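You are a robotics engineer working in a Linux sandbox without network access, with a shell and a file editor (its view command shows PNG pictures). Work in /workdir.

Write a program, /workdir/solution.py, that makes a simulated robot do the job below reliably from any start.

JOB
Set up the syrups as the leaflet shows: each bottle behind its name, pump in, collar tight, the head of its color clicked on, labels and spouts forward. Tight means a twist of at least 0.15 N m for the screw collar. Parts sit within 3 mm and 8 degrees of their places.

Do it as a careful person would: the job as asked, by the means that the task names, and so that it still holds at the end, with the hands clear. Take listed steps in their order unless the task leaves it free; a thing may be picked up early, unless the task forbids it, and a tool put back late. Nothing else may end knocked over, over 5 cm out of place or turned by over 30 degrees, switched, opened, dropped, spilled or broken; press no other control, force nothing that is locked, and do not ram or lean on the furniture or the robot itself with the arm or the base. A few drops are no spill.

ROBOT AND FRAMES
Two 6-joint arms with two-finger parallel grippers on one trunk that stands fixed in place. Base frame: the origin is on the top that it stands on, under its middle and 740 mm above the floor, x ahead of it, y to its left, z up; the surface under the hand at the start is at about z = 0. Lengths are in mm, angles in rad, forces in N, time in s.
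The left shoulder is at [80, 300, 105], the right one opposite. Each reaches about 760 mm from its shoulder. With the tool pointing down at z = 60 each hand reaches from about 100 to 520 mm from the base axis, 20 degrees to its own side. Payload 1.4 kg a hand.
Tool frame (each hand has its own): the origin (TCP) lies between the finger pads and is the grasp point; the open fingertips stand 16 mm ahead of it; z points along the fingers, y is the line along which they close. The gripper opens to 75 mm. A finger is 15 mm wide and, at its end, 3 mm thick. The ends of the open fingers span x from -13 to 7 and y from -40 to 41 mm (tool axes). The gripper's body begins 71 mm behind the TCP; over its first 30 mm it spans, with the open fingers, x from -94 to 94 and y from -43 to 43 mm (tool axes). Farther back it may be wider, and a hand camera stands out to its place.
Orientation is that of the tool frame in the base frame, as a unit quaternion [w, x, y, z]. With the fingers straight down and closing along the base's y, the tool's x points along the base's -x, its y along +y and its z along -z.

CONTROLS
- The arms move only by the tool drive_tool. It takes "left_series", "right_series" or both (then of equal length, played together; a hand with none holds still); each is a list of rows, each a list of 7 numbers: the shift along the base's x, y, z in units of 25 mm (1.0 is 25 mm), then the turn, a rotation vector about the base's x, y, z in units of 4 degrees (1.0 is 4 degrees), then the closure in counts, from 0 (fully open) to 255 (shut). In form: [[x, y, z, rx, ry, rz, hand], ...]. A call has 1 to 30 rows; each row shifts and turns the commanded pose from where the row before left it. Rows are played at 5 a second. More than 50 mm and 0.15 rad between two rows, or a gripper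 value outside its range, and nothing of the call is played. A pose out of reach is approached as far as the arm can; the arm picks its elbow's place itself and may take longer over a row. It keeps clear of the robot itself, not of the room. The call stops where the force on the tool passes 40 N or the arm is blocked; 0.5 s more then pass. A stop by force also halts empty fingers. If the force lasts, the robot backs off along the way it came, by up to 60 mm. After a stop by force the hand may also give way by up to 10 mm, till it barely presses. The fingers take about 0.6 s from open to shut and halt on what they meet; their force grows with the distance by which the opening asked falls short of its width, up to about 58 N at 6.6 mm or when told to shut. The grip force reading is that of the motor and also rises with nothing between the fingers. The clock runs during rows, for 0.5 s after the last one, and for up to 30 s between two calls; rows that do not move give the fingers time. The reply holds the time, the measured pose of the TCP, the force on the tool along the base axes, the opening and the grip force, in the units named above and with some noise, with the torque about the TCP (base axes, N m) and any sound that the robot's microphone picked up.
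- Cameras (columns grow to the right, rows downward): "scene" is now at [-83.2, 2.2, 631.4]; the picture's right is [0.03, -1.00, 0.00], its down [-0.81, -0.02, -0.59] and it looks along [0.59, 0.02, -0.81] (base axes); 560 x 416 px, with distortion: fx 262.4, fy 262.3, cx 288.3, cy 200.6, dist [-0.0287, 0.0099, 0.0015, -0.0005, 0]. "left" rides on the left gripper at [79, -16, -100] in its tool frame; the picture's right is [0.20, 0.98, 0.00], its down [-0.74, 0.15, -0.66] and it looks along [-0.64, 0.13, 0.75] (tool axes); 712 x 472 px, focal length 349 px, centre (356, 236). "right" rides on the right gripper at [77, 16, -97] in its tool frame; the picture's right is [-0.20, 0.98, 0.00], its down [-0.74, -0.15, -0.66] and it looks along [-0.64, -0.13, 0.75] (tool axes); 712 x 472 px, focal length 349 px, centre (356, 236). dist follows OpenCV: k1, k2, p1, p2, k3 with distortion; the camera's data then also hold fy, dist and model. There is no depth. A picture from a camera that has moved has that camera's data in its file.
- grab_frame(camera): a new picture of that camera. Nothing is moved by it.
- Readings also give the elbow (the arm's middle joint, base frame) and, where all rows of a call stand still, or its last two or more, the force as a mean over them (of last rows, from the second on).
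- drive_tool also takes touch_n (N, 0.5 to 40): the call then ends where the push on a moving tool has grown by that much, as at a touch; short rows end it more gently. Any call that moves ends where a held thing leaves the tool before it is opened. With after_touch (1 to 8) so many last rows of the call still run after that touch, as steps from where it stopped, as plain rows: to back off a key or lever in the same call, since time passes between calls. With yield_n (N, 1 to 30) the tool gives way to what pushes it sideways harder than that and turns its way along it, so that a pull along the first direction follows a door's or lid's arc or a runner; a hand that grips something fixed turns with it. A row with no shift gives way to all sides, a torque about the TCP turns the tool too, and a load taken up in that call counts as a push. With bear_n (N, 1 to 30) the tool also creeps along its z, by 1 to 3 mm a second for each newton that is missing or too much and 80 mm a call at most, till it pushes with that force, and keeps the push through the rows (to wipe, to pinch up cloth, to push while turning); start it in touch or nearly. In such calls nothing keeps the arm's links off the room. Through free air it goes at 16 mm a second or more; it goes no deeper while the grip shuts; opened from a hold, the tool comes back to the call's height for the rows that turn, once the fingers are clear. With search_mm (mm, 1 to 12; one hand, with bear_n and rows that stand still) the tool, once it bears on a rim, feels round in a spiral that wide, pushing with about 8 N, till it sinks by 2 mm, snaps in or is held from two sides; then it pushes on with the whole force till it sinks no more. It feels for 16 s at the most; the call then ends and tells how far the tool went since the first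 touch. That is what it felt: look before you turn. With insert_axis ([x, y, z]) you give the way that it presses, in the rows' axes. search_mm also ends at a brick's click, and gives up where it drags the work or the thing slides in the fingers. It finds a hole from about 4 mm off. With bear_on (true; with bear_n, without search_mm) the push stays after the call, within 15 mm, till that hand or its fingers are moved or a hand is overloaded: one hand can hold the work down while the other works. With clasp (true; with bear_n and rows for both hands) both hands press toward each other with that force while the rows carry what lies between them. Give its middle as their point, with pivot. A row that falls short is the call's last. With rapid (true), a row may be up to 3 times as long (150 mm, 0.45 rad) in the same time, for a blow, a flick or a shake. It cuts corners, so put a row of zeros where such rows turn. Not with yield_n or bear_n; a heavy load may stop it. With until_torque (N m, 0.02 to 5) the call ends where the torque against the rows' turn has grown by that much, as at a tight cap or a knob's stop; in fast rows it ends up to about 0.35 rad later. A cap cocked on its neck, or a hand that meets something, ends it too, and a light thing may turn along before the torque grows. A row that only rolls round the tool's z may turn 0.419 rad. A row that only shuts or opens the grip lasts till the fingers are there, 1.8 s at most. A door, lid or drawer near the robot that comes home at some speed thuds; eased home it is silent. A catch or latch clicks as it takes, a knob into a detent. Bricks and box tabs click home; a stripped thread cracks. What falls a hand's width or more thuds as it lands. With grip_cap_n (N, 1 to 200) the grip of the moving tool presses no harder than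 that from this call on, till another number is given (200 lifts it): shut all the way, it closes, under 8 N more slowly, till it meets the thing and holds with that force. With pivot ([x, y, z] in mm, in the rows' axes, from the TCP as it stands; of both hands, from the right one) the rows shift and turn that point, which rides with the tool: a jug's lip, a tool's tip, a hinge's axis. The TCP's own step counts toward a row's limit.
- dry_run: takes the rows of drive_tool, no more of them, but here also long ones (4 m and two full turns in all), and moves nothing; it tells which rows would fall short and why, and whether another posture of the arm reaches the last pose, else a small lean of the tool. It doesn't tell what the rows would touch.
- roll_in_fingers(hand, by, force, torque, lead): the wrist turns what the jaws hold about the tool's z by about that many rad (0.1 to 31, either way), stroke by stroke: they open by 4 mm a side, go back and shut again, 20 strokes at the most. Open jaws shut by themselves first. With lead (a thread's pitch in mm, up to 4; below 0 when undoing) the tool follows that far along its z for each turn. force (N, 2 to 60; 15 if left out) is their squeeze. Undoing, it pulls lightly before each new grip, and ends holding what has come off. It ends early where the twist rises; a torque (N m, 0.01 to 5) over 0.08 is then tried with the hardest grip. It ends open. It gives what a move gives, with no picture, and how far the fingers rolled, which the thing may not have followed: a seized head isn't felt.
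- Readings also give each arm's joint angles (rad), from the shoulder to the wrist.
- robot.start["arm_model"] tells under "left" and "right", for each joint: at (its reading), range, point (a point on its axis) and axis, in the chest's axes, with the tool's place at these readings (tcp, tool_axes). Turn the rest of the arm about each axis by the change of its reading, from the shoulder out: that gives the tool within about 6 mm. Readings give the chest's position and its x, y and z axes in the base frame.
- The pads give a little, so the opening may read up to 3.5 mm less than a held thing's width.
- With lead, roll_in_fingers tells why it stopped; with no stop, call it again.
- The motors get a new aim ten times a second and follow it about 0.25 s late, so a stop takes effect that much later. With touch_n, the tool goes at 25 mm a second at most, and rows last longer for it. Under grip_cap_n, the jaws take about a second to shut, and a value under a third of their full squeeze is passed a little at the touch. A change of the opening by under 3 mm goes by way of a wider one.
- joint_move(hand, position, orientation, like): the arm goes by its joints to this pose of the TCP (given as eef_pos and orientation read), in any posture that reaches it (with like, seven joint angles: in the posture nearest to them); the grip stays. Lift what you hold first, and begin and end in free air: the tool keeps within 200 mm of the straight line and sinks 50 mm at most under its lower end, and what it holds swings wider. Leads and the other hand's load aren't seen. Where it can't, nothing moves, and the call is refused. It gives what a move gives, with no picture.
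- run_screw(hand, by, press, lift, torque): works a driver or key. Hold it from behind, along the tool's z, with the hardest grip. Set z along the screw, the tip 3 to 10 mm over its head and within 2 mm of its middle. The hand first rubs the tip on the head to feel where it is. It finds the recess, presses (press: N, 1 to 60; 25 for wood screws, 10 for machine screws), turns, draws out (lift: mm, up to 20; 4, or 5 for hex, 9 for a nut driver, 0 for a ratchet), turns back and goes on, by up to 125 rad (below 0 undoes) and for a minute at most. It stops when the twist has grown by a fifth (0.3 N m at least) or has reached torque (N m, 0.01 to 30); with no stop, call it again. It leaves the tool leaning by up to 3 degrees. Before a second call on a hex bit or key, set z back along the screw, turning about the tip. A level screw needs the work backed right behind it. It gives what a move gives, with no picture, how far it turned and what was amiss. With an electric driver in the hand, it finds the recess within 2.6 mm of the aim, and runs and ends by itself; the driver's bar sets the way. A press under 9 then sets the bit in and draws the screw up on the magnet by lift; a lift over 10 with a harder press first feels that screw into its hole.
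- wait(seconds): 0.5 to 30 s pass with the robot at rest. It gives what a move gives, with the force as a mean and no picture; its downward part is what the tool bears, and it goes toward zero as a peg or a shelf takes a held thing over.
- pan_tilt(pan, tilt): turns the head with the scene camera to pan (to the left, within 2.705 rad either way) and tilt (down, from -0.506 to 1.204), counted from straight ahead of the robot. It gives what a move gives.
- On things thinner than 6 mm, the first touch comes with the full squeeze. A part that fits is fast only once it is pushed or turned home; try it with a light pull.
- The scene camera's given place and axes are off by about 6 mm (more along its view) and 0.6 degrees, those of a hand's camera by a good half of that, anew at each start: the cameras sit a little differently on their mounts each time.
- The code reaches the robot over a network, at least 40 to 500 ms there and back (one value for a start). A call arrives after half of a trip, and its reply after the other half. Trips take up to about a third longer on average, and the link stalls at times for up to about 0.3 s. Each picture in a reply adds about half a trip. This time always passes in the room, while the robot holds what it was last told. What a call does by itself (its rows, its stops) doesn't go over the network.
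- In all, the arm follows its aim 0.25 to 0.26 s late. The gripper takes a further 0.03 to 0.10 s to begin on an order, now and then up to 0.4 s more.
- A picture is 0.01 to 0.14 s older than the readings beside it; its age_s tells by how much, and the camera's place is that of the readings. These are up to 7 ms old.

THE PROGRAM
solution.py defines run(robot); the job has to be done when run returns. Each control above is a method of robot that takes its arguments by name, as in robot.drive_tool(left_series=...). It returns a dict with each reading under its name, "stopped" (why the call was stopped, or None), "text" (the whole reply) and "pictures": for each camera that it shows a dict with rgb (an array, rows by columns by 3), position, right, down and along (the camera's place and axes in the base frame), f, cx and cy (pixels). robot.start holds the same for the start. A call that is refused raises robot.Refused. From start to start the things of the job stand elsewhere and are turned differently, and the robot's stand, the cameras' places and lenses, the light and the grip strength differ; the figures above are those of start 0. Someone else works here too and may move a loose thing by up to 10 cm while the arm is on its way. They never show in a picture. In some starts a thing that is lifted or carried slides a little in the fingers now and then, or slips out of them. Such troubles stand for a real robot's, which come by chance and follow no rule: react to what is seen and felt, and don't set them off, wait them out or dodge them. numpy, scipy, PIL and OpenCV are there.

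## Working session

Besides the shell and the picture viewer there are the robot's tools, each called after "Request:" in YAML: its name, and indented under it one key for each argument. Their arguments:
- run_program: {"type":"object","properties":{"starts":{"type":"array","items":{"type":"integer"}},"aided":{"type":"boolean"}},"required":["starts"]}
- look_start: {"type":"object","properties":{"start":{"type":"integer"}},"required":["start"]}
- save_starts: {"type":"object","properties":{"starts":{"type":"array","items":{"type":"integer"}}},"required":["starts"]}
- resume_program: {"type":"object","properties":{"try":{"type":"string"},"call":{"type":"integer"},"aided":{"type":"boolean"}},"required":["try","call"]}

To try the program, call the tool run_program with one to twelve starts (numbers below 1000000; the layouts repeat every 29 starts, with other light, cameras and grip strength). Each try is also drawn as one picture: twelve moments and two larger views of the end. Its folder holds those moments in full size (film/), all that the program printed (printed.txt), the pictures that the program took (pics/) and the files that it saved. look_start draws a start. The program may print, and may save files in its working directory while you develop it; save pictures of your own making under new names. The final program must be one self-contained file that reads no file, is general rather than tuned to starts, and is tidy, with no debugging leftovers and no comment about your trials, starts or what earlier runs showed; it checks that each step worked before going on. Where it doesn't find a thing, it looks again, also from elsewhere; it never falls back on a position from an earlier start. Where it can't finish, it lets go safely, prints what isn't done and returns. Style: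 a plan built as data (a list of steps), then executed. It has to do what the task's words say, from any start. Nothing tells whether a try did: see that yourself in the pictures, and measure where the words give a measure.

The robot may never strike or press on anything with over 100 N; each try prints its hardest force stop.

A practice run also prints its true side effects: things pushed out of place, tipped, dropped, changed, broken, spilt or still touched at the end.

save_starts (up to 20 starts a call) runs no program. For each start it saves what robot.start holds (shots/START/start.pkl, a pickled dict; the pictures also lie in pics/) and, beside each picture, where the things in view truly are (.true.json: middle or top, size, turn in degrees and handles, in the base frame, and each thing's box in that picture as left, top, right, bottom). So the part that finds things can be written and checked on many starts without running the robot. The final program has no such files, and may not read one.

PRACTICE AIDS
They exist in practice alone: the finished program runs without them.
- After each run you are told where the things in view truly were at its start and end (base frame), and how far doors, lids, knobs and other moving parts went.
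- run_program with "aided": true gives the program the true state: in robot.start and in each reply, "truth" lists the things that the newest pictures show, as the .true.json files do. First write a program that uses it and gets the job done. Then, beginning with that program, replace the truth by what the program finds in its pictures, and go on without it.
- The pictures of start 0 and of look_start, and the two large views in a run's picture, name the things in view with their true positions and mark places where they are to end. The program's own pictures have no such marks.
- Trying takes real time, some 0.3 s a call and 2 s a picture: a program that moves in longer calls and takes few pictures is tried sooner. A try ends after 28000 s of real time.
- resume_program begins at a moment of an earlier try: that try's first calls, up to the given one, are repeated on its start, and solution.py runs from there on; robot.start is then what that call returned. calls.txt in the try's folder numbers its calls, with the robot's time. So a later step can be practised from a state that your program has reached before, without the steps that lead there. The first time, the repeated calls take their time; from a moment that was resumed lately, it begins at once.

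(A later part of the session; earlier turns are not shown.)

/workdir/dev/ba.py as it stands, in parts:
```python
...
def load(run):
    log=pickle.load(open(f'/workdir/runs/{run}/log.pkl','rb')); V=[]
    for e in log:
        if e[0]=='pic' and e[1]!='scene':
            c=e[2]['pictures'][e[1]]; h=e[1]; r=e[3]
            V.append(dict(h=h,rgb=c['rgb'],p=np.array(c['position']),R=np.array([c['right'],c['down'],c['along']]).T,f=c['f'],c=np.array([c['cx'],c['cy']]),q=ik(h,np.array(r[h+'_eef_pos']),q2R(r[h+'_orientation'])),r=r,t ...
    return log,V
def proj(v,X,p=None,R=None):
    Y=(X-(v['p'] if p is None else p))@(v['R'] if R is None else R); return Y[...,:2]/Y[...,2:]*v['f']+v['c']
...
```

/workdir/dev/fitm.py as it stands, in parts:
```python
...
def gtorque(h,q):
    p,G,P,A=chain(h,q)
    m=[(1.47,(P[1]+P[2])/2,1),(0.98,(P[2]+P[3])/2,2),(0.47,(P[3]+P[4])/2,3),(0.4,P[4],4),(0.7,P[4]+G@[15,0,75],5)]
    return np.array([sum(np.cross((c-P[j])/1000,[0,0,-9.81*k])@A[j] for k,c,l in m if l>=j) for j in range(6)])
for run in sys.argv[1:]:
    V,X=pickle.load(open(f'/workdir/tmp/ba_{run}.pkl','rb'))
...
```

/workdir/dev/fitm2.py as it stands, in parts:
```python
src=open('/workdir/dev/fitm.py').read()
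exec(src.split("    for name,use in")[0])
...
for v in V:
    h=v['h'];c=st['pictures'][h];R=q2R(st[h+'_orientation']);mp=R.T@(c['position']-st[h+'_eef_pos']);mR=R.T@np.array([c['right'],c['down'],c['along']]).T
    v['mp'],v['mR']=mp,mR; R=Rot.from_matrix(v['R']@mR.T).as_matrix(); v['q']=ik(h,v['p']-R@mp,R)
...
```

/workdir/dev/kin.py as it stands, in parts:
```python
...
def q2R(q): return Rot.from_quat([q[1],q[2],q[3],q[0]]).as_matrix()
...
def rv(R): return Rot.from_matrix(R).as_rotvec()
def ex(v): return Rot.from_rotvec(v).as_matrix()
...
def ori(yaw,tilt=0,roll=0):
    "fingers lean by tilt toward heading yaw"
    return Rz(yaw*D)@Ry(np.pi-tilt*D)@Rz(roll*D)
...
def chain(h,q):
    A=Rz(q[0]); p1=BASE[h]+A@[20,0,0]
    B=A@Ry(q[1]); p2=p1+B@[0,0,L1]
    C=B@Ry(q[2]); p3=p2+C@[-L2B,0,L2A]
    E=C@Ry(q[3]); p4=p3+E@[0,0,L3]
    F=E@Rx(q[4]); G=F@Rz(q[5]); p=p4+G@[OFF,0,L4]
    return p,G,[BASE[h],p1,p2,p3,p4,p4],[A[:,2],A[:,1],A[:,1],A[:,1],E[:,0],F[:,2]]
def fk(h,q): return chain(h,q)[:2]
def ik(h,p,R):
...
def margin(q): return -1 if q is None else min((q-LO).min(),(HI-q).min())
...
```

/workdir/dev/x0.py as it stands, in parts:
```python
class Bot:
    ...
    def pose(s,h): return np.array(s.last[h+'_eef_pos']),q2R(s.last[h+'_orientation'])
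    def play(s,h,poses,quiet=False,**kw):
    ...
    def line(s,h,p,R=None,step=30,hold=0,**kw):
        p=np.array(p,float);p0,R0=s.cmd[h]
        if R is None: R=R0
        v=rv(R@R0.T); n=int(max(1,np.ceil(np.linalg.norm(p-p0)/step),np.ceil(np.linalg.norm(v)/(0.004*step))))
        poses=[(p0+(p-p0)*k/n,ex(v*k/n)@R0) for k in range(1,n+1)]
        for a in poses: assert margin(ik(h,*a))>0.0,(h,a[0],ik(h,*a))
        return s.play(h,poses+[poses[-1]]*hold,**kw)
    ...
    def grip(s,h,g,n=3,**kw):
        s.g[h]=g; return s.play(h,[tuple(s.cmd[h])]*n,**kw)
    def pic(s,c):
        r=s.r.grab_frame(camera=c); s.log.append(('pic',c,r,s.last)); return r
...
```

```bash
cd /workdir; cat > dev/e3.py <<'E'
def main(b):
    h='right'
    def show(tag,ref=None):
        p,R=b.pose(h); q=ik(h,p,R); c=b.cmd[h] if ref is None else ref
        print(f'{tag:8s}',b.last['clock'],'dp',np.round(p-c[0],1),'dq',np.round((q-ik(h,*c))/D,2),'F',b.last[h+'_force'])
    def wait(n,s=0.5,ref=None):
        for i in range(n): b.last=b.r.wait(seconds=s); show(' wait',ref)
    def smooth(p,R,n,hold=0):
        p0,R0=b.cmd[h];v=rv(R@R0.T);t=np.arange(1,n+1)/n;u=10*t**3-15*t**4+6*t**5
        b.play(h,[(p0+(np.array(p)-p0)*a,ex(v*a)@R0) for a in list(u)+[1]*hold],quiet=True)
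    b.line(h,(300,-100,150),ori(30,20),quiet=True);show('fast');wait(3);wait(1,3)
    smooth((330,-30,230),ori(30,30),12);show('smooth');wait(2);wait(1,3)
    smooth((330,-30,200),ori(30,30),8);show('down');wait(2)
    ref=[b.cmd[h][0].copy(),b.cmd[h][1]]
    for d,n in (((1,0,0),5),((-1,0,0),7),((0,1,0),5),((0,0,1),5),((0,0,-1),6)):
        for i in range(n): b.line(h,b.cmd[h][0]+d,quiet=True); show(str(b.cmd[h][0]-ref[0]),ref)
    for k in range(3):
        smooth((330-20*k,-30+15*k,200+10*(-1)**k),ori(30+10*k,30),6);show('move')
        q=ik(h,*b.cmd[h]);A=np.array([.5,.6,-.7,1.5,1.4,1.4])*D
        b.play(h,[fk(h,q+A*a) for a in (1,1,-.85,-.85,.7,.7,-.55,-.55,.4,.4,-.25,-.25,0)],quiet=True);show('dither');wait(1)
    for k in range(4):
        smooth((330-20*k,-30+15*k,200+10*(-1)**k),ori(30+10*k,30),6);show('move')
        ref=[b.cmd[h][0].copy(),b.cmd[h][1]]
        for i in range(4):
            p,R=b.pose(h); b.line(h,b.cmd[h][0]+ref[0]-p,ref[1]@R.T@b.cmd[h][1],hold=1,quiet=True); show(' corr',ref)
E
cat dev/kin.py dev/x0.py dev/e3.py > solution.py
```

```text
(no output)
```

Request:
run_program:
  starts: [0]
  aided: true

```text
start 0: the program ran to its end; ended at 99 s after 69 calls; force stops 0; side effects: none; picture: runs/007_start0/film.png
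truly, at the start (base frame, mm): lemon syrup bottle middle [402.0, 411.0, 78.0], turned -87.0 degrees; syrup pump middle [476.0, -253.0, 94.0], turned -61.0 degrees; raspberry syrup bottle middle [473.0, 334.0, 78.0], turned -112.0 degrees; syrup pump middle [501.0, -296.0, 94.0], turned -61.0 degrees; mint syrup bottle middle [447.0, 219.0, 78.0], turned -87.0 degrees; syrup pump middle [525.0, -340.0, 94.0], turned -61.0 degrees; lavender syrup bottle middle [332.0, 252.0, 78.0], turned 129.0 degrees; syrup pump middle [550.0, -383.0, 94.0], turned -61.0 degrees; screw collar middle [215.0, -112.0, 10.0], turned -125.0 degrees; pump head middle [160.0, 4.0, 12.0], turned -93.0 degrees; screw collar middle [429.0, -160.0, 10.0], turned -122.0 degrees; pump head middle [173.0, 114.0, 12.0], turned 135.0 degrees; screw collar middle [380.0, -304.0, 10.0], turned -56.0 degrees; pump head middle [205.0, -181.0, 12.0], turned 3.0 degrees; screw collar middle [313.0, -440.0, 10.0], turned -109.0 degrees; pump head middle [223.0, 26.0, 12.0], turned 6.0 degrees
truly, at the end (base frame, mm): lemon syrup bottle middle [402.0, 411.0, 78.0], turned -87.0 degrees; syrup pump middle [476.0, -253.0, 94.0], turned -61.0 degrees; raspberry syrup bottle middle [473.0, 334.0, 78.0], turned -112.0 degrees; syrup pump middle [501.0, -296.0, 94.0], turned -61.0 degrees; mint syrup bottle middle [447.0, 219.0, 78.0], turned -87.0 degrees; lavender syrup bottle middle [332.0, 252.0, 78.0], turned 129.0 degrees; screw collar middle [215.0, -112.0, 10.0], turned -125.0 degrees; pump head middle [160.0, 4.0, 12.0], turned -93.0 degrees; screw collar middle [429.0, -160.0, 10.0], turned -122.0 degrees; pump head middle [173.0, 114.0, 12.0], turned 135.0 degrees; screw collar middle [380.0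, -304.0, 10.0], turned -56.0 degrees; pump head middle [205.0, -181.0, 12.0], turned 3.0 degrees; screw collar middle [313.0, -440.0, 10.0], turned -109.0 degrees; pump head middle [223.0, 26.0, 12.0], turned 6.0 degrees; pump rack middle [325.0, 10.0, 22.0], turned -90.0 degrees; leaflet middle [594.0, 40.0, 133.0], turned -90.0 degrees
```

```bash
cd /workdir; R=$(ls -d runs/* | tail -1); cat $R/out.txt | tr -s ' '
```

```text
fast 2.1 dp [-5.2 -2.5 -0.2] dq [-0.09 -0.6 0.53 0.71 -0.81 -0.52] F [-3.2, -2.9, -3.4]
 wait 3.4 dp [-4. -1.8 0.3] dq [ 0.09 -0.58 0.45 0.47 -0.35 -0.42] F [-3.2, -3.2, -2.7]
 wait 4.7 dp [-3.9 -1.7 0.3] dq [ 0.1 -0.55 0.42 0.47 -0.35 -0.41] F [-3.1, -2.4, -2.2]
 wait 5.9 dp [-3.9 -1.7 0.4] dq [ 0.1 -0.55 0.4 0.49 -0.35 -0.41] F [-3.0, -2.0, -1.6]
 wait 9.7 dp [-3.7 -1.6 0.5] dq [ 0.09 -0.5 0.33 0.52 -0.36 -0.42] F [-1.6, -2.1, -1.3]
smooth 12.9 dp [0.3 1.1 0.4] dq [-0.04 -0.5 0.73 -0.97 -0.4 -0.51] F [-2.8, -4.6, -4.6]
 wait 14.2 dp [0.2 1. 0.4] dq [-0.07 -0.43 0.61 -0.82 -0.47 -0.51] F [-3.0, -4.7, -4.6]
 wait 15.5 dp [0.2 1.1 0.5] dq [-0.06 -0.4 0.55 -0.79 -0.47 -0.5 ] F [-2.2, -4.6, -4.8]
 wait 19.3 dp [0.2 1.2 0.6] dq [-0.07 -0.54 0.75 -1. -0.51 -0.51] F [-2.6, -3.6, -3.8]
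down 21.6 dp [-1.4 -1.1 -1.8] dq [-0.14 0.08 0.12 0.36 -0.54 -0.53] F [4.0, 4.0, 3.1]
 wait 22.9 dp [-1.2 -0.9 -1.8] dq [-0.11 0.05 0.19 0.23 -0.48 -0.52] F [4.0, 4.7, 3.3]
 wait 24.2 dp [-1.2 -1. -1.8] dq [-0.12 0.04 0.21 0.23 -0.48 -0.53] F [4.1, 4.5, 2.6]
[1. 0. 0.] 25.1 dp [-0.4 -0.9 -1.8] dq [-0.21 0.17 0.06 0.23 -0.49 -0.5 ] F [1.9, 2.3, 0.7]
[2. 0. 0.] 26.1 dp [ 0.1 -1.2 -1.9] dq [-0.26 0.27 -0.06 0.33 -0.39 -0.43] F [-1.1, -0.1, -0.9]
[3. 0. 0.] 27.1 dp [ 0.1 -1.2 -1.8] dq [-0.26 0.28 -0.09 0.35 -0.39 -0.43] F [-2.1, -0.9, -1.2]
[4. 0. 0.] 28.1 dp [ 1.1 -0.7 -1.3] dq [-0.34 0.36 -0.24 0.23 -0.44 -0.43] F [-4.3, -4.0, -3.9]
[5. 0. 0.] 29.1 dp [ 1.2 -0.7 -1.2] dq [-0.35 0.38 -0.29 0.26 -0.45 -0.44] F [-4.1, -4.1, -3.9]
[4. 0. 0.] 30.1 dp [ 1.1 -0.6 -1. ] dq [-0.33 0.39 -0.35 0.31 -0.44 -0.42] F [-1.7, -1.8, -2.8]
[3. 0. 0.] 31.0 dp [ 0.4 -0.5 -1.6] dq [-0.23 0.27 -0.08 0.16 -0.42 -0.44] F [3.1, 2.4, 2.6]
[2. 0. 0.] 32.0 dp [ 0.3 -0.5 -1.7] dq [-0.22 0.25 -0.03 0.14 -0.41 -0.43] F [3.4, 2.5, 3.0]
[1. 0. 0.] 33.0 dp [-0.4 -0.9 -2.5] dq [-0.16 0.19 0.18 0.15 -0.37 -0.48] F [4.2, 4.5, 3.1]
[0. 0. 0.] 34.0 dp [-1. -0.3 -2.3] dq [-0.06 0.15 0.19 0.13 -0.42 -0.38] F [4.0, 4.1, 3.3]
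[-1. 0. 0.] 35.0 dp [-2.8 -0.9 -2.9] dq [ 0.06 -0.16 0.66 0.09 -0.45 -0.35] F [4.2, 4.3, 3.8]
[-2. 0. 0.] 36.0 dp [-3.3 -0.7 -2.5] dq [ 0.17 -0.27 0.72 0.06 -0.34 -0.27] F [4.6, 4.1, 3.6]
[-2. 1. 0.] 37.0 dp [-4.3 0.4 -2.5] dq [ 0.43 -0.23 0.67 0.1 -0.22 -0.05] F [1.7, 0.0, -0.5]
[-2. 2. 0.] 38.0 dp [-3.6 1.1 -1.6] dq [ 0.4 -0.13 0.41 0.08 -0.27 -0.1 ] F [-3.7, -3.2, -3.8]
[-2. 3. 0.] 38.9 dp [-3.7 2. -0.6] dq [ 0.55 -0.03 0.08 0.23 -0.15 0. ] F [-2.0, -5.7, -2.9]
[-2. 4. 0.] 39.9 dp [-4.5 3. -0.8] dq [ 0.76 0.01 0.07 0.22 -0.04 0.19] F [-2.4, -4.2, -2.8]
[-2. 5. 0.] 40.9 dp [-3.9 3.5 -1.2] dq [ 0.74 0.17 -0.01 0.14 -0.05 0.18] F [-3.5, -4.3, -4.4]
[-2. 5. 1.] 41.9 dp [-3.6 4.1 0. ] dq [ 0.71 0.17 -0.24 0.15 -0.21 0.16] F [-4.0, -5.2, -3.9]
[-2. 5. 2.] 42.9 dp [-3.4 4.5 1. ] dq [ 0.79 0.14 -0.36 0.13 -0.03 0.3 ] F [-2.7, -3.4, -3.9]
[-2. 5. 3.] 43.9 dp [-2.3 5.6 2.9] dq [ 0.79 0.34 -0.96 0.24 -0.04 0.13] F [-3.7, -4.7, -4.5]
[-2. 5. 4.] 44.9 dp [-2.6 6.2 3.9] dq [ 0.88 0.31 -1.11 0.28 -0.04 0.21] F [-3.6, -5.5, -4.0]
[-2. 5. 5.] 45.8 dp [-1.8 6.8 6. ] dq [ 0.87 0.57 -1.87 0.69 0.05 0.29] F [-4.8, -4.8, -3.9]
[-2. 5. 4.] 46.8 dp [-1.7 6.3 5.9] dq [ 0.78 0.58 -1.9 0.78 -0.06 0.23] F [-0.5, -1.1, 0.3]
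[-2. 5. 3.] 47.8 dp [-2.9 5.2 3. ] dq [ 0.81 0.46 -1.21 0.66 -0.02 0.31] F [3.1, 1.8, 2.1]
[-2. 5. 2.] 48.7 dp [-2.8 4.4 2.2] dq [ 0.69 0.54 -1.19 0.8 -0.09 0.24] F [1.9, 2.5, 1.9]
[-2. 5. 1.] 49.7 dp [-3.2 4.4 1.1] dq [ 0.79 0.47 -0.87 0.61 0.05 0.3 ] F [1.1, 1.5, 3.3]
[-2. 5. 0.] 50.7 dp [-3.9 3.5 -0.8] dq [ 0.73 0.47 -0.54 0.65 -0.08 0.22] F [3.4, 3.1, 3.9]
[-2. 5. -1.] 51.7 dp [-3.9 3.8 -1.8] dq [ 0.76 0.46 -0.3 0.42 -0.06 0.25] F [3.8, 3.4, 3.9]
move 53.7 dp [ 0.7 1. -0.3] dq [-0.03 -0.23 0.49 -0.72 -0.08 0.18] F [-2.6, -1.9, -4.3]
dither 57.0 dp [0.1 0.1 0.7] dq [-0.01 -0.36 0.4 -0.47 -0.03 -0.06] F [-3.7, -3.6, -4.1]
 wait 58.3 dp [0.1 0.2 0.8] dq [ 0. -0.34 0.35 -0.44 -0.03 -0.05] F [-3.1, -3.9, -3.5]
move 60.3 dp [-0.8 -1.6 -1.7] dq [0.06 0.12 0.07 0.44 0.47 0.7 ] F [3.9, 4.7, 3.5]
dither 63.8 dp [-0.2 0.4 -0.1] dq [-0.03 -0.18 0.3 -0.34 -0.24 -0.08] F [2.3, 2.6, 2.6]
 wait 65.1 dp [-0.2 -0.3 -1. ] dq [-0.04 -0.13 0.38 -0.25 -0.06 0.03] F [3.0, 3.8, 3.3]
move 67.1 dp [2.1 0.1 0.9] dq [-0.05 -0.4 0.52 -0.87 0.64 0.73] F [-3.3, -4.3, -3.3]
dither 70.5 dp [ 0.2 -0.2 -1.7] dq [-0.04 -0.06 0.46 -0.33 -0.01 -0.04] F [-0.9, -0.9, -1.8]
 wait 71.8 dp [ 0.2 -0.2 -1.6] dq [-0.04 -0.06 0.42 -0.31 -0.01 -0.04] F [-0.6, 0.0, -2.5]
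move 73.8 dp [0. 1.4 0.8] dq [-0.03 -0.23 0.23 -0.53 -0.54 -0.56] F [-4.5, -4.9, -4.4]
 corr 75.0 dp [ 1.2 -0.2 -0.4] dq [ 0.02 -0.06 0.24 -0.36 0.42 0.12] F [-2.6, -3.5, -2.3]
 corr 76.1 dp [ 0. -0.2 0.8] dq [ 0.09 -0.12 0.01 -0.02 0.31 0.23] F [-4.3, -4.5, -4.1]
 corr 77.3 dp [ 1.1 -0.7 0.5] dq [-0.27 0.03 -0.15 0.05 -0.14 0.14] F [-3.0, -2.0, -1.8]
 corr 78.5 dp [-0.1 0.4 0.4] dq [ 0.01 0.02 -0.11 0.03 -0.09 0.03] F [-0.1, -0.5, 1.3]
move 80.5 dp [-0.2 -2.7 -1.3] dq [-0.08 0.08 0. 0.58 0.5 0.55] F [3.3, 4.6, 3.9]
 corr 81.6 dp [-0.7 -0.1 -0.7] dq [ 0.04 0.11 -0.05 0.21 -0.09 -0.09] F [0.5, 0.9, -1.9]
 corr 82.8 dp [-0.5 0.6 0.1] dq [-0.03 0.01 -0.04 0. -0.37 -0.14] F [2.0, 3.6, 0.9]
 corr 84.0 dp [-1.6 0.6 0.3] dq [ 0.2 -0.44 0.53 -0.42 -0.1 -0.04] F [1.6, 0.2, 0.5]
 corr 85.2 dp [1.1 1.6 2.3] dq [-0.06 -0.19 -0.07 -0.5 -0.21 -0.06] F [-2.4, -3.3, -2.3]
move 87.1 dp [1.8 0.1 0.5] dq [-0.09 -0.43 0.62 -0.9 0.47 0.74] F [-3.3, -4.2, -4.8]
 corr 88.3 dp [ 0.1 -0.1 0. ] dq [-0.1 0.14 -0.21 0.21 -0.27 -0.35] F [-2.8, -4.3, -3.9]
 corr 89.5 dp [-1.4 -0.9 -2.2] dq [ 0.04 0.05 0.27 0.22 -0.18 -0.33] F [3.3, 4.5, 3.3]
 corr 90.7 dp [-1. -0.4 -1. ] dq [ 0.02 0.13 -0.05 0.32 -0.24 -0.34] F [-1.9, -2.2, -2.6]
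 corr 92.0 dp [-0.9 0.4 0.4] dq [ 0.14 0.18 -0.36 0.38 -0.05 -0.16] F [-0.1, -2.3, -4.1]
move 93.9 dp [ 0.5 -1.5 -0.9] dq [-0.09 0.12 -0.05 0.32 0.43 0.77] F [2.5, 2.4, 2.6]
 corr 95.1 dp [-0.5 -0.5 -0.6] dq [ 0.1 0.16 -0.16 0.36 0.16 -0.03] F [1.3, 1.2, -0.5]
 corr 96.3 dp [0. 0.1 0. ] dq [-0. -0.11 0.16 -0.18 -0.13 -0.42] F [3.5, 4.4, 3.3]
 corr 97.4 dp [0.2 0.2 0.5] dq [-0.13 -0.13 0.11 -0.2 -0.4 -0.48] F [-2.8, -2.5, -2.3]
 corr 98.6 dp [-0.2 1.6 0.8] dq [ 0.09 0. -0.08 -0.24 -0.19 -0.15] F [-2.5, -5.0, -4.7]
```

```bash
cd /workdir; cat > dev/cal0.py <<'E'
exec(open('/workdir/dev/fitm.py').read().split("for run in")[0])
CAL={'left':([-0.98,0.37,-0.88,1.38,-0.87,1.59],[0,.02,.14,.16,.52,.21],[6.57,.39,-4.67],[-.02,.07,0]),'right':([-0.4,0.14,0.18,2.4,0.82,3.45],[0,.01,.09,.18,1.02,.27],[6.74,1.67,-9.62],[-.03,-.34,.05])}
def calviews(run):
    log,V=load(run); st=pickle.load(open('/workdir/shots/0/start.pkl','rb'))
    for v in V:
        h=v['h'];c=st['pictures'][h];R=q2R(st[h+'_orientation']);mp=R.T@(c['position']-st[h+'_eef_pos']);mR=R.T@np.array([c['right'],c['down'],c['along']]).T
        R=Rot.from_matrix(v['R']@mR.T).as_matrix(); q=ik(h,v['p']-R@mp,R); a=[np.array(u) for u in CAL[h]]
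        p,R=fk(h,q+(a[0]+a[1]*gtorque(h,q))*D); v['tp'],v['tR']=p,R; v['p']=p+R@(mp+a[2]);v['R']=R@ex(a[3]*D)@mR
    return V
def sample(v,X,gain=1.6):
    uv=(proj(v,X)-.5).astype(np.float32); im=cv2.remap(v['rgb'],uv[...,0],uv[...,1],cv2.INTER_CUBIC); return (255*np.clip(im*gain/255,0,1)**.8).astype(np.uint8)
def section(v,c,r,z0,z1,S=4,u=None,step=10,gain=1.6):
    "picture resampled on the upright plane through c that faces the camera"
    if u is None: d=np.array(c)[:2]-v['p'][:2];d/=np.linalg.norm(d);u=np.array([d[1],-d[0],0])
    a,z=np.meshgrid(np.arange(-r,r,1/S),np.arange(z1,z0,-1/S)); im=sample(v,np.array([c[0],c[1],0])+a[...,None]*u+z[...,None]*[0,0,1],gain)
    for zz in range(int(np.ceil(z0/step))*step,int(z1)+1,step):
        cv2.putText(im,str(zz),(0,int((z1-zz)*S)+4),0,.35,(255,255,0))
        for aa in range(-(r//step)*step,r+1,step): cv2.circle(im,(int((aa+r)*S),int((z1-zz)*S)),1,(0,255,255) if aa else (255,0,0),-1)
    return im
def plan(v,c,r,z,S=4,step=10):
    y,x=np.meshgrid(np.arange(r,-r,-1/S),np.arange(r,-r,-1/S)); im=sample(v,np.stack([x+c[0],y+c[1],x*0+z],-1))
    for a in range(-(r//step)*step,r+1,step):
        for b in range(-(r//step)*step,r+1,step): cv2.circle(im,(int((a+r)*S),int((b+r)*S)),1,(0,255,255) if a and b else (255,0,0),-1)
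    return im
def tile(rows,f='/workdir/tmp/a.png'):
    def pad(i,h,w): return np.pad(i,((0,h-i.shape[0]),(0,w-i.shape[1]),(0,0)))
    R=[np.hstack([pad(i,max(j.shape[0] for j in r),i.shape[1]+2) for i in r]) for r in rows]
    cv2.imwrite(f,np.vstack([pad(r,r.shape[0]+2,max(j.shape[1] for j in R)) for r in R])[...,::-1])
E
cat > tmp/t.py <<'E'
exec(open('/workdir/dev/cal0.py').read())
V=calviews('006_start0');U=calviews('005_start0')
tile([[section(V[28],(501,-296),24,0,190),section(V[29],(501,-296),24,0,190),section(V[62],(402,411),36,-10,180,gain=2.2),section(V[69],(160,4),46,-10,40,8)],
      [plan(U[1],(325,-30),60,44),plan(U[17],(325,-30),60,44),plan(U[17],(325,-110),60,12)]])
E
python3 tmp/t.py
```

```text
(no output)
```

View /workdir/tmp/a.png

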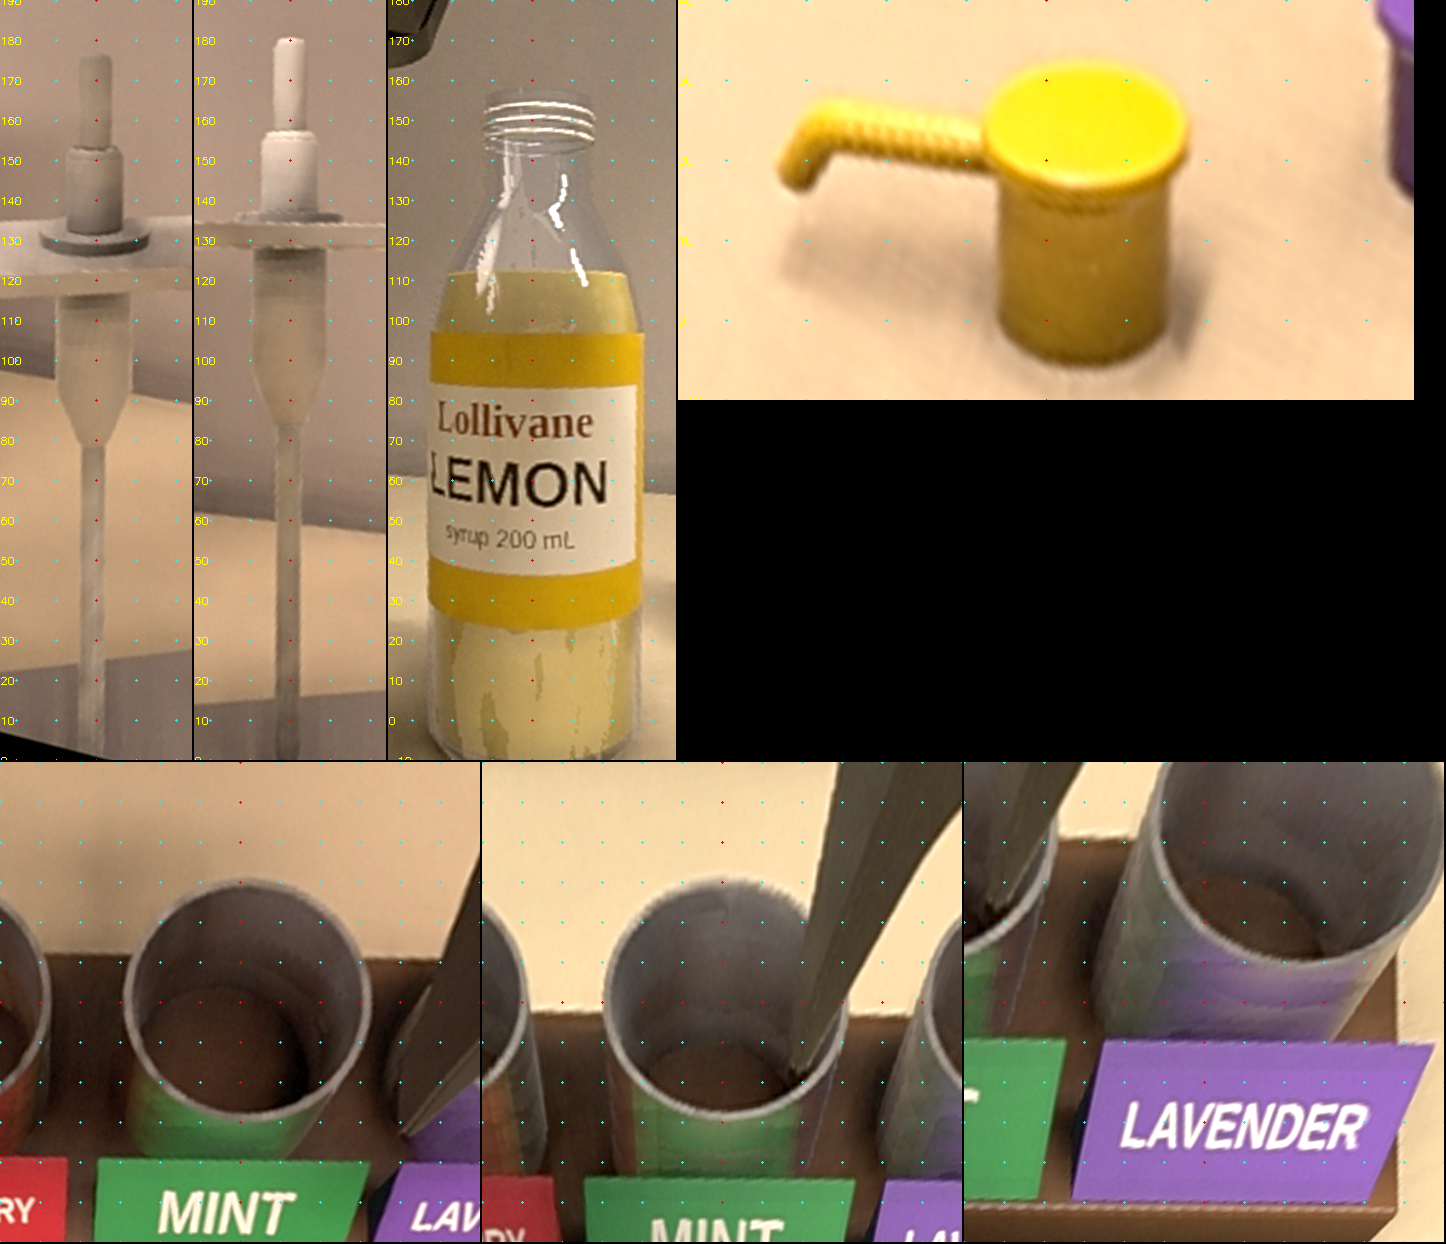

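```bash
cd /workdir; cat > dev/x1.py <<'E'
def gtorque(h,q):
    p,G,P,A=chain(h,q)
    m=[(1.47,(P[1]+P[2])/2,1),(0.98,(P[2]+P[3])/2,2),(0.47,(P[3]+P[4])/2,3),(0.4,P[4],4),(0.7,P[4]+G@[15,0,75],5)]
    return np.array([sum(np.cross((c-P[j])/1000,[0,0,-9.81*k])@A[j] for k,c,l in m if l>=j) for j in range(6)])
CAL={'left':([-0.98,0.37,-0.88,1.38,-0.87,1.59],[0,.02,.14,.16,.52,.21]),'right':([-0.4,0.14,0.18,2.4,0.82,3.45],[0,.01,.09,.18,1.02,.27])}
def bend(h,q): return (np.array(CAL[h][0])+np.array(CAL[h][1])*gtorque(h,q))*D
def tomotor(h,p,R):
    q=ik(h,np.array(p,float),R); m=q-bend(h,q-bend(h,q)); assert margin(m)>0,(p,m); return fk(h,m)
def totrue(h,p,R):
    q=ik(h,p,R); return fk(h,q+bend(h,q))
def go(b,h,p,R=None,v=30,hold=0,**kw):
    p0,R0=totrue(h,*b.cmd[h]);p=np.array(p,float)
    if R is None: R=R0
    w=rv(R@R0.T);n=int(max(2,np.ceil(1.6*np.linalg.norm(p-p0)/v),np.ceil(1.6*np.linalg.norm(w)/.12)))
    u=(1-np.cos(np.pi*np.arange(1,n+1)/n))/2
    return b.play(h,[tomotor(h,p0+(p-p0)*a,ex(w*a)@R0) for a in list(u)+[1]*hold],**kw)
def settle(b,h,p,R,tol=0.7):
    p=np.array(p,float); go(b,h,p,R,hold=1,quiet=True)
    for i in range(8):
        pm,Rm=totrue(h,*b.pose(h)); e=p-pm;w=rv(R@Rm.T)
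        if np.linalg.norm(e*[1,1,.5])<tol and np.linalg.norm(w)<.4*D: break
        b.line(h,b.cmd[h][0]+.7*e,ex(.7*w)@b.cmd[h][1],hold=1,quiet=True)
    print(len(b.log)-1,'settled',h,p,i,np.round(e,1),np.round(w/D,1),b.last[h+'_force'],b.last[h+'_ft_torque'])
def rel(b,h,d,v=10,**kw):
    p0,R0=totrue(h,*b.cmd[h]); r=go(b,h,p0+d,R0,v,**kw); print('     true tcp',np.round(totrue(h,*b.pose(h))[0],1)); return r
def truth(b,cam,c,r=70):
    T=b.pic(cam)['truth']; T=[t for t in T if np.hypot(t['centre'][0]-c[0],t['centre'][1]-c[1])<r]
    print(len(b.log)-1,'  TRUTH',[(t['name'][-6:],t['centre'],t['yaw'],t['tilt'],t['foot_top_z'],{k:v for k,v in t.items() if k not in('name','centre','yaw','tilt','foot_top_z','size','box')}) for t in T]); return T
E
cat > dev/e4.py <<'E'
def main(b):
    for h in ('left','right'):
        p=b.cmd[h][0]
        b.line(h,[p[0],p[1],150],ori(0,6),quiet=True); b.line(h,[p[0],p[1],240],ori(0,28),quiet=True)
    h='left';R=ori(-10,38)
    go(b,'right',(250,-250,150),ori(50,25),quiet=True)
    go(b,h,(300,252,210),R,quiet=True); T=truth(b,'scene',(332,252),110); c=[t for t in T if 'lavender' in t['name']][0]['centre']
    settle(b,h,(c[0],c[1],180),R);settle(b,h,(c[0],c[1],145),R); truth(b,h,c)
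    b.grip(h,255,5,grip_cap_n=40); truth(b,h,c)
    rel(b,h,(0,0,60)); truth(b,h,c); print(b.r.wait(seconds=1)['left_force']); b.log.append(0)
    go(b,h,(300,130,205),ori(-30,38),quiet=True);R=ori(-55,38);c=(325,-110)
    settle(b,h,(*c,198),R); truth(b,'right',c); truth(b,'left',c)
    for i in range(4): rel(b,h,(0,0,-9))
    for i in range(3): rel(b,h,(0,0,-3))
    truth(b,'right',c); b.grip(h,60); rel(b,h,(0,0,40));truth(b,'left',c)
    go(b,h,(240,10,170),ori(-50,35),quiet=True)
    h='right';R=ori(20,50)
    go(b,h,(420,-270,220),R,quiet=True); T=truth(b,h,(476,-253),150); c=max([t['centre'] for t in T if t['name']=='syrup pump'],key=lambda c:c[1])
    b.grip(h,140);settle(b,h,(c[0],c[1],190),R);settle(b,h,(c[0],c[1],154),R); truth(b,h,c,30)
    b.grip(h,255,5,grip_cap_n=30); truth(b,h,c,30)
    rel(b,h,(0,0,60));truth(b,h,c,30);rel(b,h,(0,0,80));truth(b,h,c,30)
    c=(325,-110);R=ori(35,50)
    settle(b,h,(*c,322),R); truth(b,'left',c); truth(b,h,c)
    for i in range(3): rel(b,h,(0,0,-26))
    settle(b,h,(*c,240),R); truth(b,h,c)
    for i in range(5): rel(b,h,(0,0,-10))
    for i in range(3): rel(b,h,(0,0,-3))
    truth(b,'left',c); b.grip(h,100); rel(b,h,(0,0,50)); truth(b,h,c); truth(b,'left',c)
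E
cat dev/kin.py dev/x0.py dev/x1.py dev/e4.py > solution.py
```

```text
(no output)
```

Request:
run_program:
  starts: [0]
  aided: true

```text
start 0: the program ran to its end; ended at 130 s after 97 calls; force stops 0; side effects: none; picture: runs/008_start0/film.png
truly, at the start (base frame, mm): lemon syrup bottle middle [402.0, 411.0, 78.0], turned -87.0 degrees; syrup pump middle [476.0, -253.0, 94.0], turned -61.0 degrees; raspberry syrup bottle middle [473.0, 334.0, 78.0], turned -112.0 degrees; syrup pump middle [501.0, -296.0, 94.0], turned -61.0 degrees; mint syrup bottle middle [447.0, 219.0, 78.0], turned -87.0 degrees; syrup pump middle [525.0, -340.0, 94.0], turned -61.0 degrees; lavender syrup bottle middle [332.0, 252.0, 78.0], turned 129.0 degrees; syrup pump middle [550.0, -383.0, 94.0], turned -61.0 degrees; screw collar middle [215.0, -112.0, 10.0], turned -125.0 degrees; pump head middle [160.0, 4.0, 12.0], turned -93.0 degrees; screw collar middle [429.0, -160.0, 10.0], turned -122.0 degrees; pump head middle [173.0, 114.0, 12.0], turned 135.0 degrees; screw collar middle [380.0, -304.0, 10.0], turned -56.0 degrees; pump head middle [205.0, -181.0, 12.0], turned 3.0 degrees; screw collar middle [313.0, -440.0, 10.0], turned -109.0 degrees; pump head middle [223.0, 26.0, 12.0], turned 6.0 degrees
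truly, at the end (base frame, mm): lemon syrup bottle middle [402.0, 411.0, 78.0], turned -87.0 degrees; syrup pump middle [387.0, -40.0, 28.0], turned -41.0 degrees; raspberry syrup bottle middle [473.0, 334.0, 78.0], turned -112.0 degrees; syrup pump middle [501.0, -296.0, 94.0], turned -61.0 degrees; mint syrup bottle middle [447.0, 219.0, 78.0], turned -87.0 degrees; syrup pump middle [526.0, -340.0, 94.0], turned -61.0 degrees; lavender syrup bottle middle [386.0, -187.0, 45.0], turned 7.0 degrees; syrup pump middle [550.0, -383.0, 94.0], turned -61.0 degrees; screw collar middle [215.0, -112.0, 10.0], turned -125.0 degrees; pump head middle [160.0, 4.0, 12.0], turned -93.0 degrees; screw collar middle [429.0, -160.0, 10.0], turned -122.0 degrees; pump head middle [173.0, 114.0, 12.0], turned 135.0 degrees; screw collar middle [380.0, -304.0, 10.0], turned -56.0 degrees; pump head middle [205.0, -181.0, 12.0], turned 3.0 degrees; screw collar middle [313.0, -440.0, 10.0], turned -109.0 degrees; pump head middle [223.0, 26.0, 12.0], turned 6.0 degrees
```

```bash
cd /workdir; R=$(ls -d runs/* | tail -1); cat $R/out.txt | tr -s ' ' | sed 's/\.0\b//g; s/, {}//g'
```

```text
7 TRUTH [('bottle', [332, 252, 78], 129, 0, [0, 155])]
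16 settled left [332. 252. 180.] 7 [-1. 1. -0.6] [-0.1 0.4 0.4] [1, 0.4, -0.1] [-0.01, -0.05, -0.07]
19 settled left [332. 252. 145.] 2 [-0.1 0.4 0.4] [-0. -0. 0.2] [-1.8, 0.2, -1.6] [0.02, 0.07, 0.04]
20 TRUTH [('bottle', [332, 252, 78], 129, 0, [0, 155])]
21 left [339.3 251. 151.4] t 29.6 err [-1.9 0.2 -1.9] [ 0.3 0.5 -0. ] F [0.1, 0, -0.3] T [0.03, 0.04, 0.02] w 25.7 38.4 []
22 TRUTH [('bottle', [332, 253, 78], 129, 1, [0, 156])]
23 left [338.8 251.1 211.2] t 32.8 err [-3. 0.1 -3.4] [ 0.2 1. -0.2] F [-3.6, 0.7, -7.1] T [-0.02, -0.1, 0.01] w 25.7 38.7 []
 true tcp [330.9 251. 203.3]
24 TRUTH [('bottle', [329, 253, 136], 129, 1, [58, 214])]
[-2.4, 0.1, -6.7]
34 settled left [ 325. -110. 198.] 7 [-0.4 0.6 0. ] [ 0.2 -0. 0.2] [0.7, 1.1, -6] [0, 0.03, 0.03]
35 TRUTH [('bottle', [331, -105, 129], 84, 1, [51, 207])]
36 TRUTH [('bottle', [331, -105, 129], 84, 1, [51, 207])]
37 left [ 335.1 -115.4 205.3] t 51 err [-5.3 6.2 -8.3] [2. 1.8 0.1] F [4.2, -6.4, 2.7] T [0.12, 0.16, 0.02] w 25.7 38.1 []
 true tcp [ 323.4 -107.8 189.8]
38 left [ 335.2 -115.5 196.4] t 52.3 err [-0.8 -0.2 -0.8] [ 0.3 0.3 -0.1] F [2.7, -5.5, 5.3] T [0.21, 0.15, 0.01] w 25.4 37.7 []
 true tcp [ 327.9 -114.4 188. ]
39 left [ 335.2 -115.6 187.4] t 53.5 err [ 3. -6.1 6.2] [-1.8 -1. -0.1] F [3.2, -5, 7.5] T [0.21, 0.09, 0.03] w 25.4 37.7 []
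 true tcp [ 331.6 -120.5 185.6]
40 left [ 335.3 -115.6 178.4] t 54.8 err [ 6.4 -12.3 12.9] [-3.4 -2.1 -0.1] F [4, -4.9, 7.7] T [0.26, 0.06, 0.05] w 25.4 37.5 []
 true tcp [ 335.1 -126.8 183. ]
41 left [ 335.3 -115.7 175.4] t 56 err [ 7.5 -13. 15.3] [-4. -2.5 -0.1] F [3.4, -4.7, 8] T [0.24, 0.03, 0.03] w 25.2 36.7 []
 true tcp [ 336.2 -127.6 182.3]
42 left [ 335.3 -115.7 172.4] t 57.1 err [ 9.2 -15.2 17.2] [-4.7 -3. -0. ] F [3.6, -5.3, 8.8] T [0.21, 0.03, 0.08] w 25.6 37.1 []
 true tcp [ 337.8 -129.9 181.1]
43 left [ 335.3 -115.7 169.4] t 58.3 err [ 9.7 -16.3 19.5] [-5.1 -3.2 -0.1] F [3, -5.4, 9.4] T [0.23, 0.05, 0.04] w 25.6 37 []
 true tcp [ 338.3 -131. 180.3]
44 TRUTH [('bottle', [338, -116, 117], 87, 12, [34, 200])]
45 left [ 335.3 -115.7 169.4] t 60.3 err [ 0.5 -2.4 3.5] [-0.9 -0.4 -0. ] F [-0.7, 0.1, 2] T [-0.1, -0.06, 0.05] w 57.2 0.2 []
46 left [ 335.1 -115.4 209.3] t 62.5 err [ 0.3 -2.4 1.9] [-0.9 -0.5 -0.1] F [-5, 6.7, -4.5] T [-0.07, -0.02, 0.01] w 57.2 0.1 []
 true tcp [ 329. -116.7 203.5]
47 TRUTH []
50 TRUTH [('p pump', [476, -253, 94], -61, 0, [9, 179]), ('p pump', [501, -296, 94], -61, 0, [9, 179]), ('p pump', [526, -340, 94], -61, 0, [9, 179]), ('bottle', [386, -187, 45], 7, 112, [-18, 109]), ('p pump', [550, -383, 94], -61, 0, [9, 179]), ('collar', [429, -160, 10], -122, 0, [0, 20]), ('collar', [380, -304, 10], -56, 0, [0, 20])]
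51 right [ 430.1 -267.5 233.6] t 70.5 err [-2.8 0.9 -2.5] [0.1 0.7 0.7] F [-2.7, 0.8, -1.5] T [0, 0.05, 0.06] w 33.3 0.1 []
57 settled right [ 476. -253. 190.] 5 [-0.6 -0.1 -0.4] [0. 0. 0.1] [1.9, -0.6, 2.1] [-0.06, -0.08, 0.06]
59 settled right [ 476. -253. 154.] 1 [ 0.4 -0. -0.1] [0. 0. 0.1] [-0.3, 0.2, 2.2] [-0.05, 0.16, 0]
60 TRUTH [('p pump', [476, -253, 94], -61, 0, [9, 179])]
61 right [ 488.8 -249.6 167.5] t 84 err [0.5 0.2 1.9] [ 0. -0.5 -0.2] F [-3.9, -0.9, -0.3] T [0.01, -0.11, -0.03] w 5.1 30.2 []
62 TRUTH [('p pump', [477, -254, 94], -64, 1, [9, 180])]
63 right [ 487.8 -249.7 227.4] t 87.2 err [0.8 0.8 1.6] [ 0.3 -0.7 -0.1] F [-4.8, -0.1, -4.6] T [0.01, -0.08, 0.03] w 5.1 30.6 []
 true tcp [ 478.8 -252.3 214.7]
64 TRUTH [('p pump', [476, -253, 154], -64, 1, [69, 239])]
65 right [ 486.4 -249.7 306.8] t 91 err [1.2 1.2 3. ] [ 0.3 -0.7 -0.1] F [-5.7, 0.1, -7.9] T [0.05, -0.1, 0.03] w 5.1 30.2 []
 true tcp [ 479.2 -251.9 296.1]
66 TRUTH [('p pump', [475, -254, 235], -64, 1, [150, 320])]
75 settled right [ 325. -110. 322.] 7 [-0.7 1.2 0.2] [ 0. -0.2 0.1] [-1.5, -3.9, -4.9] [-0.06, 0.07, 0.05]
76 TRUTH [('p pump', [320, -117, 260], -49, 2, [174, 346])]
77 TRUTH [('p pump', [320, -117, 260], -49, 2, [175, 346])]
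78 right [ 332.3 -101.8 310.5] t 107 err [-1.5 -0.9 -1. ] [-0.7 0.7 0.4] F [2.7, 0.4, 4.6] T [-0.1, 0.04, 0.05] w 5.1 29.9 []
 true tcp [ 325.2 -109.4 296.8]
79 right [ 332.6 -101.6 284.8] t 108.8 err [-1.5 -1.8 -1.1] [-0.7 0.7 0.2] F [3.2, 2.3, 4.2] T [-0.08, 0.05, 0.04] w 5.1 29.9 []
 true tcp [ 325.2 -110.3 270.7]
80 right [ 332.9 -101.4 259. ] t 110.6 err [-2.1 -0.5 -2. ] [-0.7 0.7 0.4] F [2.9, 1.7, 4.2] T [-0.1, 0.06, 0.04] w 5.1 29.9 []
 true tcp [ 324.6 -109. 243.8]
83 settled right [ 325. -110. 240.] 2 [-0.1 0.3 0.7] [-0.2 -0.2 0.3] [0.1, 1.3, 2.5] [-0.05, 0.04, -0.08]
84 TRUTH [('p pump', [320, -117, 177], -48, 2, [91, 262])]
85 right [ 333.6 -100.9 244.5] t 116.1 err [-1.9 -2.4 -2. ] [-0.2 1. -0.8] F [2.4, 2.9, 4.9] T [-0.07, 0.09, -0.09] w 5.1 30.7 []
 true tcp [ 325.2 -110.5 229.2]
86 right [ 333.7 -100.8 234.5] t 117.3 err [-2.3 -2.2 -2.7] [-0.2 1.1 -0.6] F [2.4, 3, 2.8] T [-0.05, 0.1, -0.06] w 5.1 30.6 []
 true tcp [ 324.8 -110.3 218.4]
87 right [ 333.9 -100.7 224.6] t 118.5 err [-2.6 -2.4 -2.5] [-0.2 1.1 -0.6] F [2.8, 1.5, 4.1] T [-0.08, 0.09, -0.03] w 5.1 29.5 []
 true tcp [ 324.6 -110.5 208.7]
88 right [ 334. -100.6 214.6] t 119.7 err [-1.8 -3.2 -2.2] [-0.2 1. -0.8] F [3, 3.4, 4] T [-0.03, 0.09, -0.04] w 5.1 30.1 []
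 true tcp [ 325.3 -111.3 198.9]
89 right [ 334.1 -100.6 204.7] t 120.8 err [-1.7 -2.7 -2.3] [-0.2 1. -0.8] F [2.7, 2.6, 2.5] T [-0.09, 0.1, -0.06] w 5.1 30.7 []
 true tcp [ 325.4 -110.9 188.9]
90 right [ 334.2 -100.5 201.7] t 122.1 err [-1. -2.1 -1.9] [-0.1 0.9 -0.7] F [0.6, 2.4, 3.9] T [-0.05, 0.11, -0.1] w 5.1 30.1 []
 true tcp [ 326.2 -110.2 186.2]
91 right [ 334.2 -100.5 198.7] t 123.3 err [-0.9 -1.7 -1.9] [-0.1 0.8 -0.6] F [1.5, 1.5, 3.3] T [-0.06, 0.09, -0.09] w 5.1 29.7 []
 true tcp [ 326.3 -109.8 183.2]
92 right [ 334.2 -100.5 195.7] t 124.4 err [-1.5 -1.1 -1.6] [-0.1 0.8 -0.6] F [1, 1.2, 2.9] T [-0.05, 0.05, -0.02] w 5.1 30 []
 true tcp [ 325.6 -109.3 180.5]
93 TRUTH [('p pump', [323, -116, 118], -48, 2, [33, 204])]
94 right [ 334.2 -100.5 195.7] t 126.4 err [-0.6 -1. -1.3] [-0.2 0.5 -0.5] F [2.2, 1.9, 4] T [-0.04, 0.12, -0.07] w 45.3 0.1 []
95 right [ 333.6 -100.9 245.5] t 128.8 err [1.7 0.8 0.6] [ 0.7 -0.5 -0.3] F [-2, -3, -4.2] T [0.07, -0.05, -0.03] w 45.3 0.2 []
 true tcp [ 329. -107.2 232.4]
96 TRUTH []
97 TRUTH []
```

```bash
cd /workdir; cat > tmp/t.py <<'E'
exec(open('/workdir/dev/cal0.py').read())
V=calviews('008_start0')
def draw(v):
    im=(255*np.clip(v['rgb']*1.5/255,0,1)**.8).astype(np.uint8).copy()
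    def ring(c,r,col):
        t=np.linspace(0,2*np.pi,40);X=np.array(c)+r*np.stack([np.cos(t),np.sin(t),0*t],1)
        if (((X-v['p'])@v['R'])[:,2]<30).any(): return
        cv2.polylines(im,[((proj(v,X)-.5)*16).astype(np.int32)],0,col,1,cv2.LINE_AA,4)
    for y in (130,50,-30,-110): ring((325,y,44),29,(0,255,255))
    for t in v['truth']:
        c=t['centre']
        if 'bottle' in t['name']:
            for z,r in ((-48,26),(18,26),(77,14)): ring((c[0],c[1],c[2]+z),r,(255,0,255))
        if 'syrup pump' in t['name']:
            for z,r in ((-85,3),(42,13),(85,4)): ring((c[0],c[1],c[2]+z),r,(255,0,255))
        if 'collar' in t['name']: ring((c[0],c[1],20),18,(255,0,255))
    return im[::-1,::-1]
print([v['h'] for v in V])
tile([[draw(V[3]),draw(V[4])],[draw(V[12]),draw(V[13])]])
E
python3 tmp/t.py
```

```text
Traceback (most recent call last):
  File "/workdir/tmp/t.py", line 2, in <module>
    V=calviews('008_start0')
  File "<string>", line 4, in calviews
  File "<string>", line 7, in load
TypeError: 'int' object is not subscriptable
```

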